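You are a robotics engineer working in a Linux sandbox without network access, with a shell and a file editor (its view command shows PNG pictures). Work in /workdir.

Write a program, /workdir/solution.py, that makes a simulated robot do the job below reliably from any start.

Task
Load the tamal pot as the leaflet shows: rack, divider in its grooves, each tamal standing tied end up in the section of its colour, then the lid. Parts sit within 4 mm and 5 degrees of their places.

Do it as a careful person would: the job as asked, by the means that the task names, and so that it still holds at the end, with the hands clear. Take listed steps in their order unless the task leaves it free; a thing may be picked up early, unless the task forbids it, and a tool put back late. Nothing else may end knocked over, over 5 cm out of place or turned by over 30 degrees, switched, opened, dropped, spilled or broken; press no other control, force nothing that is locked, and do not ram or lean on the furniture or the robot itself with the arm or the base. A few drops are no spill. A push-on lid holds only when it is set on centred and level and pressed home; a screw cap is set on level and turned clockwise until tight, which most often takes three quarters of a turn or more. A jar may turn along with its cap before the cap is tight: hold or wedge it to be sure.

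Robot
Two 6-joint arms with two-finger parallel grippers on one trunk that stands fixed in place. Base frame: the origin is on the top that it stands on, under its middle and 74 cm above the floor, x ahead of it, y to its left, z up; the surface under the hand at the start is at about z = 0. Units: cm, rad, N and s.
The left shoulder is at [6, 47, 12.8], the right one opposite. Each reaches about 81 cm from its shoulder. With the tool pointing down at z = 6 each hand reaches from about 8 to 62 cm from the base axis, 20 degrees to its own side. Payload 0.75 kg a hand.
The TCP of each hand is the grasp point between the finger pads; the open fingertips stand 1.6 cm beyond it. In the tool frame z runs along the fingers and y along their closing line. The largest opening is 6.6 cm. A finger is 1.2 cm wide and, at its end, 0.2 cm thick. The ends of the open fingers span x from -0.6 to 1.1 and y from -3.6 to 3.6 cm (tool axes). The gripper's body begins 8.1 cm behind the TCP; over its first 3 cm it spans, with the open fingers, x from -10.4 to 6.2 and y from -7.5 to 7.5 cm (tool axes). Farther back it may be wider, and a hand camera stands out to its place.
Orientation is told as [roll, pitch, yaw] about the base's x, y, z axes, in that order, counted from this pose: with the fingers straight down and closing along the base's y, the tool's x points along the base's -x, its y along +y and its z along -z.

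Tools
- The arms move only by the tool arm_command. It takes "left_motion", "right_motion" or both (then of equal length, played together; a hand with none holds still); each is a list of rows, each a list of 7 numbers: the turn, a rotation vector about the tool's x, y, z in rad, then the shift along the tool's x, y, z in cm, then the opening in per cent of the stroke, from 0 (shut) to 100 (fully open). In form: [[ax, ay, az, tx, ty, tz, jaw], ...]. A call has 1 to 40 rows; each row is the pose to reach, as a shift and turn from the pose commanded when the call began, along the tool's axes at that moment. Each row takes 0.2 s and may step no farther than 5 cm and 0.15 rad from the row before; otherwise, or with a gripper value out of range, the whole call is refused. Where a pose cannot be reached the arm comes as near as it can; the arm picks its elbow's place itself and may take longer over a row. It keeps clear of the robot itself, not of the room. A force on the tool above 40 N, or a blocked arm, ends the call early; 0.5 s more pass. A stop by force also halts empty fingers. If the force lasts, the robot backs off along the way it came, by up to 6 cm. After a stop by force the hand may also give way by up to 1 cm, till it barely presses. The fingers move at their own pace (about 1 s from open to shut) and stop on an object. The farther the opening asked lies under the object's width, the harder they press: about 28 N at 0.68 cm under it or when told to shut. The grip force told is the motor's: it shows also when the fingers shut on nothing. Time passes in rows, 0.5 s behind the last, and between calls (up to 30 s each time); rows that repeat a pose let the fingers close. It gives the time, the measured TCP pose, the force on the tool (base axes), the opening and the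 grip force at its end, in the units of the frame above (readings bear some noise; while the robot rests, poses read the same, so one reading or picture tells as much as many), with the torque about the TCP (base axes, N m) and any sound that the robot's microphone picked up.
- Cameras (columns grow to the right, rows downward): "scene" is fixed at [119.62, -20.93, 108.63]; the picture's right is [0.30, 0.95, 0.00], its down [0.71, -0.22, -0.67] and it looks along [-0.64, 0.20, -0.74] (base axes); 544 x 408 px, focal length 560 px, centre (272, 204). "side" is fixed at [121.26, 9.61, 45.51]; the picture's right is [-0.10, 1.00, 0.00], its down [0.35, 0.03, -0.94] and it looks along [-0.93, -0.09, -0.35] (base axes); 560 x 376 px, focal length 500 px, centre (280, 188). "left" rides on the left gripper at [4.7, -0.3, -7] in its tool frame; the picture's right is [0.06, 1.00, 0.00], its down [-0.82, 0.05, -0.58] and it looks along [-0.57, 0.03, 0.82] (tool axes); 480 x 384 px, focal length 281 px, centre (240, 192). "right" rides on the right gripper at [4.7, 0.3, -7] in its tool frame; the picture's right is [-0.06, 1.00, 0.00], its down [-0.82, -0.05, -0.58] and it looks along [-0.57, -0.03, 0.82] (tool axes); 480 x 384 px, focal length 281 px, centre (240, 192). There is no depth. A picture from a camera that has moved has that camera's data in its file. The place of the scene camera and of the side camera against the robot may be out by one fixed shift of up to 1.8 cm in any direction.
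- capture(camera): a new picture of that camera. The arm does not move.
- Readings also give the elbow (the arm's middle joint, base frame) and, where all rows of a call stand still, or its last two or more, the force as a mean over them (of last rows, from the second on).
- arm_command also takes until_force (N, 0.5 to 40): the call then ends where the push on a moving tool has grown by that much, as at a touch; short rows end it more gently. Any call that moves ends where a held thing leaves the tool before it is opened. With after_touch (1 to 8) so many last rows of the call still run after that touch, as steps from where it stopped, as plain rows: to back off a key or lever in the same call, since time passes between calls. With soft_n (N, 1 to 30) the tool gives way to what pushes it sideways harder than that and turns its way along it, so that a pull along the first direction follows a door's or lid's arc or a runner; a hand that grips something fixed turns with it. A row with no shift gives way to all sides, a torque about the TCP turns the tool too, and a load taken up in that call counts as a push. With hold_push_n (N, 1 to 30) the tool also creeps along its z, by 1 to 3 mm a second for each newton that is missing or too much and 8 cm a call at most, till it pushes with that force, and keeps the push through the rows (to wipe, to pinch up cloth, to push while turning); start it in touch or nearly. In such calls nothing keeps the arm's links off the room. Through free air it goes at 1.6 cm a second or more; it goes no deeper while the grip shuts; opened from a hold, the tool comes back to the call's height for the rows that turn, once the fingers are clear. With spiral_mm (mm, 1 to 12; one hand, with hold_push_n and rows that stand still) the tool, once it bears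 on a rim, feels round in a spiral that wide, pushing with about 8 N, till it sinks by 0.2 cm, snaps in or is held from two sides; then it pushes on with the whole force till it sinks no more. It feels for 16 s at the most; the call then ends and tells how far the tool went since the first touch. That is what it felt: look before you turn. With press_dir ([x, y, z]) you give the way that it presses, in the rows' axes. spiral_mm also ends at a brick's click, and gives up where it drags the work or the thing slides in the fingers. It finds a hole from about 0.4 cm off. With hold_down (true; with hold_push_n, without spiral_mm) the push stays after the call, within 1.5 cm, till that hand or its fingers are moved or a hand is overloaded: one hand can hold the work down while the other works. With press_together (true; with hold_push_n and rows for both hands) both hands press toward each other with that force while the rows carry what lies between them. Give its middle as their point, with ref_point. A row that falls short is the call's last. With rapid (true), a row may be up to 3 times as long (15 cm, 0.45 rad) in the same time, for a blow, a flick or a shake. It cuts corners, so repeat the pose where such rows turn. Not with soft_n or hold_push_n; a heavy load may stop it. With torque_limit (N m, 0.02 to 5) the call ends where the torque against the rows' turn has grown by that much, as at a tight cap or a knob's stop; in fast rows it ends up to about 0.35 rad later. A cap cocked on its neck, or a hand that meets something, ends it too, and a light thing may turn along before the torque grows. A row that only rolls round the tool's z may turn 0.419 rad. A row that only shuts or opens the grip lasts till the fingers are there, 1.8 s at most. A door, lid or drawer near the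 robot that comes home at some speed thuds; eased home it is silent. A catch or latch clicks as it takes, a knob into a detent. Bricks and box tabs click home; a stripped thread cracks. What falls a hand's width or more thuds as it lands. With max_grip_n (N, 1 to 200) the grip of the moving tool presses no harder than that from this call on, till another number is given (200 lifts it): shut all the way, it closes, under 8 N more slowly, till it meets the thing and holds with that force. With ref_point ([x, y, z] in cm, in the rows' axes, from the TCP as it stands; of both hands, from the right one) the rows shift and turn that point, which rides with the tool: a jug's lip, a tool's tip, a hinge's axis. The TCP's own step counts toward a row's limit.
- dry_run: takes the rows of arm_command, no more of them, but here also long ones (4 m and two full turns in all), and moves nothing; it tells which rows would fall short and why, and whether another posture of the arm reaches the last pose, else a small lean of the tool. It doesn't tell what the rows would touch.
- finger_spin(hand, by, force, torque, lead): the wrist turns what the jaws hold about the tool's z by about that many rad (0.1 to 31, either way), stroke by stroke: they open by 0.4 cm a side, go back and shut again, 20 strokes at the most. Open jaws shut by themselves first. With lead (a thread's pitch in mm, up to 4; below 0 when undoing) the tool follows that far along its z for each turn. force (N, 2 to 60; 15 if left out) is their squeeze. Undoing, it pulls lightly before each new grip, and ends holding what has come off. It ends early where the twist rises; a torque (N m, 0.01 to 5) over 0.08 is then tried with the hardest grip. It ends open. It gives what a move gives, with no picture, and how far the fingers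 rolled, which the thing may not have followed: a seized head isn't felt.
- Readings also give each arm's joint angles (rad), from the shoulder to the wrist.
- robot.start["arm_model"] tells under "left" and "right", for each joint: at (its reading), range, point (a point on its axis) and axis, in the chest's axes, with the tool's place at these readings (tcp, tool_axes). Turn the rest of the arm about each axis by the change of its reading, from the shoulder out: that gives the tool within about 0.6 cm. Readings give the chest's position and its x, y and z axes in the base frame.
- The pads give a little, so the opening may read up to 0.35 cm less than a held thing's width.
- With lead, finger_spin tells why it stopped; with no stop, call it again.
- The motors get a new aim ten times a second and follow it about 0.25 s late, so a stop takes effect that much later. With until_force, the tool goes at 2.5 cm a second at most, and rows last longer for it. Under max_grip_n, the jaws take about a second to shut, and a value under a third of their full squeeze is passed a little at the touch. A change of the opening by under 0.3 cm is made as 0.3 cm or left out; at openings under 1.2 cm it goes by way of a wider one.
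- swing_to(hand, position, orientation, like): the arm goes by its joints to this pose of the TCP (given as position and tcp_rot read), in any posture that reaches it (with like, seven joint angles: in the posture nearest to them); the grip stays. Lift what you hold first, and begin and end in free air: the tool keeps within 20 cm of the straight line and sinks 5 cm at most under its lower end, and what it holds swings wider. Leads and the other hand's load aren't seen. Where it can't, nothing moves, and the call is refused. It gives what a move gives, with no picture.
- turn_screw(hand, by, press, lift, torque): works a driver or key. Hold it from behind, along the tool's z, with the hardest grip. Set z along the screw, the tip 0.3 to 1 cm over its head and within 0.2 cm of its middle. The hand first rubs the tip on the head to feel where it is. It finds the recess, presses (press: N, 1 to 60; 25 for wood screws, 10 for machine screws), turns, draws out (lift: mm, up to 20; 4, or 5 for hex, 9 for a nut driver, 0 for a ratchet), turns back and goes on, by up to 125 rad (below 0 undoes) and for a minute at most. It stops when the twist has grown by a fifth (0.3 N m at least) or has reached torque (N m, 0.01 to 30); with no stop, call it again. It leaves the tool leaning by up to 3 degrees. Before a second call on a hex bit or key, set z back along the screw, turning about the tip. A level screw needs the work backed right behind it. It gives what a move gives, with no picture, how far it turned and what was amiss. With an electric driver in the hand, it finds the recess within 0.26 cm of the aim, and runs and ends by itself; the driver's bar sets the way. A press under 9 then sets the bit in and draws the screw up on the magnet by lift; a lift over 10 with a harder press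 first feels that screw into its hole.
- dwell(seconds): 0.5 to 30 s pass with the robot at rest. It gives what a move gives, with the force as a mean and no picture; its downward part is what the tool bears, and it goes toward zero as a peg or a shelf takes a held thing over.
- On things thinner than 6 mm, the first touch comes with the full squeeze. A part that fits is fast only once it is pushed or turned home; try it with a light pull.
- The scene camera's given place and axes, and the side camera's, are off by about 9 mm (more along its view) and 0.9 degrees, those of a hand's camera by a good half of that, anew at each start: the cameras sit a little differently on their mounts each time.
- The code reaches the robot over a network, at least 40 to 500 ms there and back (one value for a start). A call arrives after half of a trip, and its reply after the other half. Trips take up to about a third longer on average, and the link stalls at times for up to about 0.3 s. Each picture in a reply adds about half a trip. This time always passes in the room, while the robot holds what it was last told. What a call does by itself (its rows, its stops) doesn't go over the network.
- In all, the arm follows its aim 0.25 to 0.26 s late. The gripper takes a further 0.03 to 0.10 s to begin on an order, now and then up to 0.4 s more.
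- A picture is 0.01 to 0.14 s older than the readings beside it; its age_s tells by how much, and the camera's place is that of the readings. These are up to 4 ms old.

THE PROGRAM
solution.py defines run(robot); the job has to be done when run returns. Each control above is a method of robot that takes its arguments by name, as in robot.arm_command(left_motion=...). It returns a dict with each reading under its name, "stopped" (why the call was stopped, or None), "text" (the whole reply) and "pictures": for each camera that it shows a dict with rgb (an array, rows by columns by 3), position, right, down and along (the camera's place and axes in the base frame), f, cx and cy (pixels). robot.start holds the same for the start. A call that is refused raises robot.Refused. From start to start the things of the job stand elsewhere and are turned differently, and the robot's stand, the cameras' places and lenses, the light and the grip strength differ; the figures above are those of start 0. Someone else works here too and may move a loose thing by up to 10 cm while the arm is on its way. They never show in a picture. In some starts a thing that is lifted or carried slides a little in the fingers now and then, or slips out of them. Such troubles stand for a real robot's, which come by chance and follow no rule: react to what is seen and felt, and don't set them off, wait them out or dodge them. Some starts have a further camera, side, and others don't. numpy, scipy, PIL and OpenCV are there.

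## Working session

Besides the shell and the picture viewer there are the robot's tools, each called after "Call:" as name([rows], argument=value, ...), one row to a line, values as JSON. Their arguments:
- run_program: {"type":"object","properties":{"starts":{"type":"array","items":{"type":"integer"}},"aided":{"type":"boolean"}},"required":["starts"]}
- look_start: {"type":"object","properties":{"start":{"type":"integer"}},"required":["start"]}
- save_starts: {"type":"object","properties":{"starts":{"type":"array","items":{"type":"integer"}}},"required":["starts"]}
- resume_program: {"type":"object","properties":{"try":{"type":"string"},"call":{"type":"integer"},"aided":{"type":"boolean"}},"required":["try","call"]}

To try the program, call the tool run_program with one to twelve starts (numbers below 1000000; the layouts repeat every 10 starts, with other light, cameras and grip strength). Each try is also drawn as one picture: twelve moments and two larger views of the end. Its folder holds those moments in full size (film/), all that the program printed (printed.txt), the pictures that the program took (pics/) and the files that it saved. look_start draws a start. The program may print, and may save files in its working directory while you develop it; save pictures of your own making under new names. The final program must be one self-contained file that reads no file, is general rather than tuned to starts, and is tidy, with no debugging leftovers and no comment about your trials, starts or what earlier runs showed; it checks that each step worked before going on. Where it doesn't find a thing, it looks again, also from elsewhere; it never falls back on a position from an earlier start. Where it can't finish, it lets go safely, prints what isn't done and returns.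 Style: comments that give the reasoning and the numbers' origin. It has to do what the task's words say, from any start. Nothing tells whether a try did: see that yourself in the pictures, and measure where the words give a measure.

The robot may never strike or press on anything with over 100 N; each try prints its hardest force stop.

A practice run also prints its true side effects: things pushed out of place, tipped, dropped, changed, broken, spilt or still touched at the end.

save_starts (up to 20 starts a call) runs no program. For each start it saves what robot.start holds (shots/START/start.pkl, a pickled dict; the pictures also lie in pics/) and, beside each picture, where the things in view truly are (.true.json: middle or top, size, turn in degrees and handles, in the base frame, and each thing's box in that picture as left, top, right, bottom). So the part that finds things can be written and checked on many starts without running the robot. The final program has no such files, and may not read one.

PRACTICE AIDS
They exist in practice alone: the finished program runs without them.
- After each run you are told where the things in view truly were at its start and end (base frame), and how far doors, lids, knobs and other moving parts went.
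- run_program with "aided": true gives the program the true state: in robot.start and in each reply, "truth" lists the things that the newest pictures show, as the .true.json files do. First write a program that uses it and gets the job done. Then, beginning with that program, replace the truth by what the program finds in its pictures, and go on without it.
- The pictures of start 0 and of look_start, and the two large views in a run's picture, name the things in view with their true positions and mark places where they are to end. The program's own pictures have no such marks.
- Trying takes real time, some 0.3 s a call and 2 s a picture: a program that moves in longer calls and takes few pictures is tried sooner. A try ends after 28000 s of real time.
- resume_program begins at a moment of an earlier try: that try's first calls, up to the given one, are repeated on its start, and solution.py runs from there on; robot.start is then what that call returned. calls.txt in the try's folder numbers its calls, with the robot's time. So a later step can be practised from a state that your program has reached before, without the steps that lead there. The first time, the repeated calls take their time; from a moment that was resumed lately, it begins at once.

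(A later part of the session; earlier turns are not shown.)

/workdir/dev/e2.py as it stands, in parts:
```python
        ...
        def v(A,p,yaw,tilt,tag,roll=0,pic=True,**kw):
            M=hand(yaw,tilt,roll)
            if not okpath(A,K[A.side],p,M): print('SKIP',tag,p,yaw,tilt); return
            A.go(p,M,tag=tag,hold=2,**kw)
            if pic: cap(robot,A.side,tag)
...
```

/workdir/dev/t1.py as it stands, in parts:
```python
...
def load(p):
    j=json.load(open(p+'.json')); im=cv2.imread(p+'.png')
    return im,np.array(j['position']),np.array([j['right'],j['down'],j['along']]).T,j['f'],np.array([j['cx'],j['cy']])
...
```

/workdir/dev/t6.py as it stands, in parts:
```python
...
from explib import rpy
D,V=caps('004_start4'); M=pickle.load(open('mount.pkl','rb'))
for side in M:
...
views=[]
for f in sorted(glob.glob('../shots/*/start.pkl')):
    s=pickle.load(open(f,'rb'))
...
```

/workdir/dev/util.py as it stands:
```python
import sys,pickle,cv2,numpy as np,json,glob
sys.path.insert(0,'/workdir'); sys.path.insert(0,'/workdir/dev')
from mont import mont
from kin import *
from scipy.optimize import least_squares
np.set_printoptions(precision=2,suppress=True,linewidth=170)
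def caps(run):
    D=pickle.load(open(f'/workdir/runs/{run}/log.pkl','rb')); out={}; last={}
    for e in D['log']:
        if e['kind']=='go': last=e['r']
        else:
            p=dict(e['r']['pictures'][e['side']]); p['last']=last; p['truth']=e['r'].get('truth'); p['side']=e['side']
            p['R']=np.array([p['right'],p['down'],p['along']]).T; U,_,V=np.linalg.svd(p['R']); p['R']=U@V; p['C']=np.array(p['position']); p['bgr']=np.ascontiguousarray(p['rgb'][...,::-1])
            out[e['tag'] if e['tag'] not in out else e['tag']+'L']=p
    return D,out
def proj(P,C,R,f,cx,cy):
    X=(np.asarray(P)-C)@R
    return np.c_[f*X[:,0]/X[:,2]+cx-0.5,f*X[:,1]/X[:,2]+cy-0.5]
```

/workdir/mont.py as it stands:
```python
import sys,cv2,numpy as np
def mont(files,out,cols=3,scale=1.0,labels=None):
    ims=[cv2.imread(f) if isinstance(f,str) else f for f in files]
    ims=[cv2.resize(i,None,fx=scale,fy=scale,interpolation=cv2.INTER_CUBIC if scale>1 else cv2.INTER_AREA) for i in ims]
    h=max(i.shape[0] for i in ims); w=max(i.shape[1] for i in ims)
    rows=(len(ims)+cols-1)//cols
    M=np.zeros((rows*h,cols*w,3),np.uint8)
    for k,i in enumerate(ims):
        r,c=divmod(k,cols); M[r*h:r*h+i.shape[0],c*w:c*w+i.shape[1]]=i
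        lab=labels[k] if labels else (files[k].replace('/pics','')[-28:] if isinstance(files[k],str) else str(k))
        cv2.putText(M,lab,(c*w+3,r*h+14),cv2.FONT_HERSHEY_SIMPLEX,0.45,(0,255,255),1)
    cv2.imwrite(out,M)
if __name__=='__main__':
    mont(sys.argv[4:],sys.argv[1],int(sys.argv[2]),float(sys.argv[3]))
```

View /workdir/tmp/m.png

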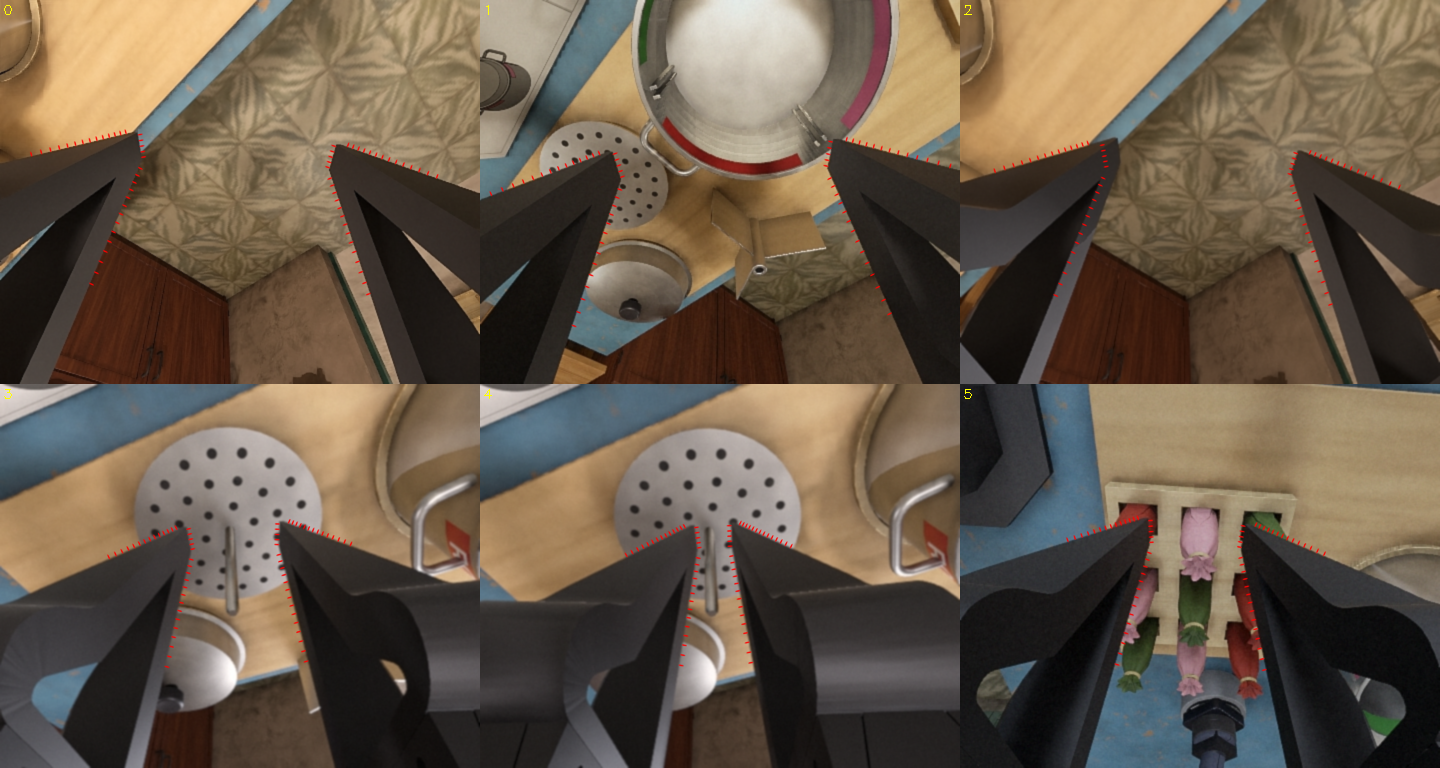

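```bash
mkdir -p /workdir/src; cd /workdir/src; cat > p1_geom.py <<'E'
import itertools

import cv2
import numpy as np
from scipy.spatial.transform import Rotation

UP = np.array([0.0, 0.0, 1.0])
FINGERS_DOWN = np.diag([-1.0, 1.0, -1.0])   # the tool's axes at roll, pitch and yaw 0
BOARD = 1.2                                 # height of the work board's top


class Failed(Exception):
    """A step did not work, and trying again would not help."""


# ---------------------------------------------------------------- geometry

def turn(v):
    """Rotation matrix of a rotation vector."""
    return cv2.Rodrigues(np.asarray(v, float))[0]


def turn_z(degrees):
    return turn(UP * np.radians(degrees))


def turn_vector(R):
    return Rotation.from_matrix(R).as_rotvec()


def heading(degrees):
    return turn_z(degrees)[:, 0]


def bearing(v):
    return np.degrees(np.arctan2(v[1], v[0]))


def wrap(degrees, period=360.0):
    return (degrees + period / 2) % period - period / 2


def norm(v):
    return np.linalg.norm(v, axis=-1)


def unit(v):
    return v / np.maximum(norm(v), 1e-9)[..., None]


class Pose:
    """Axes R (as columns) and origin t; a @ b chains two poses, a(points) maps points."""

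    def __init__(self, R=np.eye(3), t=(0, 0, 0)):
        self.R, self.t = np.array(R, float), np.array(t, float)

    def __matmul__(self, other):
        return Pose(self.R @ other.R, self(other.t))

    def __call__(self, points):
        return np.asarray(points, float) @ self.R.T + self.t

    def inverse(self):
        return Pose(self.R.T, -self.R.T @ self.t)

    def shifted(self, by):
        return Pose(self.R, self.t + by)

    def toward(self, other, part):
        """The pose that part of the way to another."""
        return Pose(self.R @ turn(turn_vector(self.R.T @ other.R) * part), self.t + (other.t - self.t) * part)

    @property
    def yaw(self):
        return bearing(self.R[:, 0])

    @property
    def tilt(self):
        return np.degrees(np.arccos(np.clip(self.R[2, 2], -1, 1)))


def nearest_rotation(M):
    u, _, vt = np.linalg.svd(M)
    return u @ vt


def tool_axes(yaw, lean):
    """Fingers down and leaning toward the heading yaw; the closing line stays level."""
    return turn_z(yaw) @ turn([0, -np.radians(lean), 0]) @ FINGERS_DOWN


def tool_reading(reply, side):
    R = Rotation.from_euler("xyz", reply[side + "_tcp_rot"]).as_matrix()
    return Pose(R @ FINGERS_DOWN, reply[side + "_position"])


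class Chain:
    """An arm's six joints (the robot lists a seventh that never turns), from its own model."""
    JOINTS = [0, 1, 3, 4, 5, 6]

    def __init__(self, start, side):
        model = start["arm_model"][side]
        chest = Pose(np.array(start["chest axes"]).T, start["chest position"])
        self.at = np.array(model["at"])[self.JOINTS]
        self.low, self.high = np.array(model["range"])[self.JOINTS].T
        self.points = chest(np.array(model["point"])[self.JOINTS])
        self.axes = unit(np.array(model["axis"])[self.JOINTS] @ chest.R.T)
        self.tool = chest @ Pose(nearest_rotation(np.array(model["tool_axes"]).T), model["tcp"])

    def forward(self, q):
        """The tool's pose, and each joint's place and axis."""
        R, t = np.eye(3), np.zeros(3)
        points, axes = np.empty((6, 3)), np.empty((6, 3))
        for j in range(6):
            points[j], axes[j] = R @ self.points[j] + t, R @ self.axes[j]
            R = R @ turn(self.axes[j] * (q[j] - self.at[j]))
            t = points[j] - R @ self.points[j]
        return Pose(R, t) @ self.tool, points, axes

    def inverse(self, pose, q):
        """Joint angles near q that reach the pose, or None. A radian weighs as much as the hand's 20 cm."""
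        for _ in range(30):
            now, points, axes = self.forward(q)
            miss = np.r_[pose.t - now.t, 20 * turn_vector(pose.R @ now.R.T)]
            if np.abs(miss).max() < 0.005:
                return q
            J = np.vstack([np.cross(axes, now.t - points).T, 20 * axes.T])
            step = np.linalg.solve(J.T @ J + 0.2 * np.eye(6), J.T @ miss)
            q = np.clip(q + step * min(1, 0.5 / np.abs(step).max()), self.low, self.high)
        return None
E
cat > p2_state.py <<'E'


# ---------------------------------------------------------------- what is known, and how well

class Belief:
    """One Gaussian over all unknowns: the joints' errors, the cameras' seats and the things' poses.

    Every picture refines it (an iterated Kalman filter), so looking at a thing of known shape
    both finds that thing and calibrates the arm that carries the camera.
    """

    def __init__(self):
        self.x, self.P = np.zeros(0), np.zeros((0, 0))

    def add(self, spread):
        block = slice(len(self.x), len(self.x) + len(spread))
        self.x, self.P = np.pad(self.x, (0, len(spread))), np.pad(self.P, (0, len(spread)))
        self.forget(block, spread)
        return block

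    def forget(self, block, spread):
        self.x[block], self.P[block], self.P[:, block] = 0, 0, 0
        self.P[block, block] = np.diag(np.square(spread))

    def fade(self, block, keep, spread):
        """Let a block drift: it keeps that share of its value and tends toward the given spread."""
        self.x[block] *= keep
        self.P[block] *= keep
        self.P[:, block] *= keep
        self.P[block, block] += np.diag(np.square(spread)) * (1 - keep ** 2)


def spread_of(shift, tilt, yaw):
    """Spreads of a pose from cm (one number, or x, y and z) and degrees."""
    return np.r_[np.broadcast_to(shift, 3), np.radians([tilt, tilt, yaw])]


class Frame:
    """An uncertain pose in the room, or on a hand when that is its parent."""

    def __init__(self, belief, pose, spread, parent=None):
        self.belief, self.block = belief, belief.add(spread)
        self.seat(pose, spread, parent)

    def seat(self, pose, spread, parent=None):
        self.guess, self.parent = pose, parent
        self.belief.forget(self.block, spread)

    @property
    def local(self):
        x = self.belief.x[self.block]
        return Pose(turn(x[3:]) @ self.guess.R, self.guess.t + x[:3])

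    @property
    def pose(self):
        return self.locate()[0]

    def locate(self):
        """The pose in the room, and the twist (turn, shift at the origin) that each unknown gives it."""
        above, twists = self.parent.locate() if self.parent else (Pose(), np.zeros((6, len(self.belief.x))))
        pose = above @ self.local
        twists[:, self.block] = np.block([[np.zeros((3, 3)), above.R], [above.R, np.cross(pose.t, above.R.T).T]])
        return pose, twists


class Hand:
    """Where a hand truly is, given its motors' readings q.

    The tool lies up to 6 degrees from where it is read. That is modelled per joint as a fixed
    offset, a sag that grows with the weight's lever, and a rest that holds only near one posture.
    """
    OFFSET = np.radians([1.0, 1.5, 1.5, 2.0, 2.0, 2.0])
    SAG = np.radians([0.01, 0.02, 0.03, 0.08, 0.08, 0.01])      # per cm of lever
    REST = np.radians([0.12, 0.15, 0.2, 0.4, 0.4, 0.3])

    def __init__(self, belief, start, side):
        self.belief, self.side, self.chain = belief, side, Chain(start, side)
        self.offset, self.sag, self.rest = (belief.add(s) for s in (self.OFFSET, self.SAG, self.REST))
        self.q = self.chain.at
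        self.read(start)
        self.mount = tool_reading(start, side).inverse() @ camera_reading(start["pictures"][side])
        # The camera sits about 3.3 mm and a third of a degree off its given place, in each axis.
        self.camera = Frame(belief, self.mount, spread_of(0.35, 0.35, 0.35), self)

    def read(self, reply):
        self.gap = reply[self.side + "_finger_gap"]
        self.follow(tool_reading(reply, self.side), np.array(reply[self.side + "_joint angles"])[Chain.JOINTS])

    def follow(self, tool, q):
        """Take the angles from the tool's reading, which has more digits than theirs."""
        exact = self.chain.inverse(tool, q)
        q = q if exact is None else exact
        self.belief.fade(self.rest, np.exp(-norm(q - self.q) / 2.0), self.REST)
        self.q = q

    def levers(self, q):
        """Gravity's lever about each joint; the weight is taken to lie at the last joint."""
        _, points, axes = self.chain.forward(q)
        return np.sum(np.cross(points[5] - points, -UP) * axes, axis=1)

    def errors(self, q):
        x = self.belief.x
        return x[self.offset] + x[self.sag] * self.levers(q) + x[self.rest]

    def locate(self):
        pose, points, axes = self.chain.forward(self.q + self.errors(self.q))
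        per_joint = np.vstack([axes.T, np.cross(points, axes).T])
        twists = np.zeros((6, len(self.belief.x)))
        twists[:, self.offset] = twists[:, self.rest] = per_joint
        twists[:, self.sag] = per_joint * self.levers(self.q)
        return pose, twists

    @property
    def pose(self):
        return self.locate()[0]

    def angles_for(self, pose, near):
        """The motor readings at which the tool truly has this pose, or None."""
        q = self.chain.inverse(pose, near)
        return None if q is None else q - self.errors(q - self.errors(q))


def camera_reading(data):
    return Pose(nearest_rotation(np.array([data["right"], data["down"], data["along"]]).T), data["position"])
E
cd ../dev; cat > t7.py <<'E'
from util import *
D,V=caps('004_start4')
# colours of the things in log chromaticity, over many cameras
import itertools
def uv(rgb): 
    c=np.log(rgb.astype(float)+8); return np.array([c[...,0]-c[...,1],c[...,2]-c[...,1],c[...,1]])
for f in sorted(glob.glob('../shots/*/start.pkl'))[::2]:
    s=pickle.load(open(f,'rb')); 
    for cam in('scene','side'):
        t=json.load(open(f.replace('start.pkl',f'pics/000_{cam}.true.json')))['things']; im=s['pictures'][cam]['rgb']; o={}
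        for x in t:
            b=x['box']
            if x['name'].endswith(' tamal'): o.setdefault(x['name'][:4],[]).append(uv(im[int(b[1]*.6+b[3]*.4),(b[0]+b[2])//2]))
            if x['name']=='steaming rack': o['rack']=[uv(np.median(im[int(b[1]*.4+b[3]*.6):int(b[1]*.3+b[3]*.7),b[0]+8:b[2]-8].reshape(-1,3),0))]
        p=s['pictures'][cam]; u=proj([[35,10,1.2],[36,9,1.2],[33,12,1.2]],p['position'],np.array([p['right'],p['down'],p['along']]).T,p['f'],p['cx'],p['cy']).astype(int)
        o['wood']=[uv(im[y,x]) for x,y in u]
        print(f.split('/')[2],cam[:4],' '.join(f'{k}{np.median(v,0)}' for k,v in sorted(o.items())))
E
python3 t7.py
```

```text
0 scen gree[-0.08 -0.62  4.17] pink[ 0.38 -0.07  4.62] rack[ 0.   -0.05  5.46] red [ 0.9  -0.3   3.85] wood[ 0.2  -0.38  4.99]
0 side gree[ 0.07 -0.72  4.39] pink[ 0.52 -0.15  4.77] rack[ 0.23 -0.24  4.89] red [ 1.06 -0.41  3.91] wood[ 0.24 -0.31  5.25]
11 scen gree[-0.08 -0.65  4.62] pink[ 0.37 -0.04  4.96] rack[ 0.09 -0.13  5.11] red [ 0.91 -0.31  4.13] wood[ 0.12 -0.13  5.03]
11 side gree[-0.11 -0.5   4.63] pink[ 0.28 -0.01  5.  ] rack[ 0.11 -0.16  4.54] red [ 0.81 -0.21  4.23] wood[ 0.11 -0.28  5.24]
14 scen gree[-0.12 -0.88  4.29] pink[ 0.41 -0.06  4.85] rack[ 0.07 -0.04  5.33] red [ 1.01 -0.32  4.06] wood[ 0.22 -0.34  5.1 ]
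14 side gree[ 0.09 -0.17  4.91] pink[ 0.31 -0.01  5.04] rack[nan nan nan] red [ 0.77 -0.24  4.37] wood[ 0.   -0.2   5.28]
16 scen gree[-0.15 -0.64  4.11] pink[0.35 0.   4.63] rack[ 0.09 -0.18  4.76] red [ 0.9  -0.25  3.76] wood[ 0.19 -0.34  5.06]
16 side gree[-0.12 -0.69  4.38] pink[ 0.36 -0.05  4.74] rack[ 0.11 -0.15  4.52] red [ 0.96 -0.38  3.85] wood[ 0.27 -0.3   4.7 ]
19 scen gree[-0.03 -0.65  4.54] pink[ 0.41 -0.08  4.87] rack[ 0.12 -0.16  4.91] red [ 0.9  -0.34  4.22] wood[ 0.17 -0.36  5.33]
19 side gree[-0.02 -0.64  4.57] pink[ 0.38 -0.07  5.01] rack[ 0.14 -0.15  5.08] red [ 0.9  -0.34  4.28] wood[ 0.19 -0.35  5.3 ]
3 scen gree[-0.11 -0.48  4.74] pink[ 0.24 -0.01  5.25] rack[0.   0.01 5.46] red [ 0.76 -0.19  4.47] wood[ 0.13 -0.27  5.33]
3 side gree[ 0.21 -0.25  5.23] pink[ 0.21 -0.17  5.1 ] rack[ 0.06 -0.14  4.82] red [ 0.74 -0.3   4.49] wood[ 0.14 -0.36  5.37]
5 scen gree[-0.1  -0.66  4.22] pink[ 0.37 -0.08  4.7 ] rack[ 0.1  -0.22  4.84] red [ 0.96 -0.35  3.83] wood[ 0.2  -0.41  5.05]
5 side gree[-0.13 -0.6   4.37] pink[ 0.34 -0.06  4.8 ] rack[ 0.06 -0.11  4.7 ] red [ 0.81 -0.27  4.16] wood[ 0.12 -0.33  5.28]
7 scen gree[-0.07 -0.6   4.38] pink[ 0.39 -0.08  4.78] rack[ 0.02 -0.02  5.54] red [ 0.9  -0.33  3.99] wood[ 0.22 -0.42  5.08]
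7 side gree[-0.09 -0.63  4.44] pink[ 0.34 -0.05  4.96] rack[ 0.05 -0.12  5.29] red [ 0.88 -0.29  4.16] wood[ 0.05 -0.08  4.91]
9 scen gree[-0.11 -0.55  4.68] pink[ 0.33 -0.01  5.08] rack[ 0.05 -0.11  5.25] red [ 0.85 -0.23  4.33] wood[ 0.11 -0.26  4.91]
9 side gree[-0.08 -0.49  4.63] pink[ 0.38 -0.02  4.91] rack[ 0.08 -0.1   5.02] red [ 0.81 -0.22  4.37] wood[ 0.16 -0.31  5.35]
numpy/_core/fromnumeric.py:3860: RuntimeWarning: Mean of empty slice.
  return _methods._mean(a, axis=axis, dtype=dtype,
numpy/_core/_methods.py:136: RuntimeWarning: invalid value encountered in divide
  ret = um.true_divide(
```

```bash
cd /workdir/dev; python3 - <<'E'
from util import *
D,V=caps('004_start4')
def crop(k,x0,y0,w=135,h=105,s=4.2):
    im=V[k]['bgr'][y0:y0+h,x0:x0+w]; im=(255*(im/255.)**0.8).astype(np.uint8)
    return cv2.resize(im,None,fx=s,fy=s,interpolation=cv2.INTER_CUBIC)
mont([crop('pot5',0,0),crop('pot5',135,235),crop('pot5',330,70),crop('pot7',130,210),crop('pot7',40,40),crop('div4',170,200),crop('lid2',170,110),crop('lid0',120,50),crop('div5',170,170)],'../tmp/m.png',3)
E
```

```text
(no output)
```

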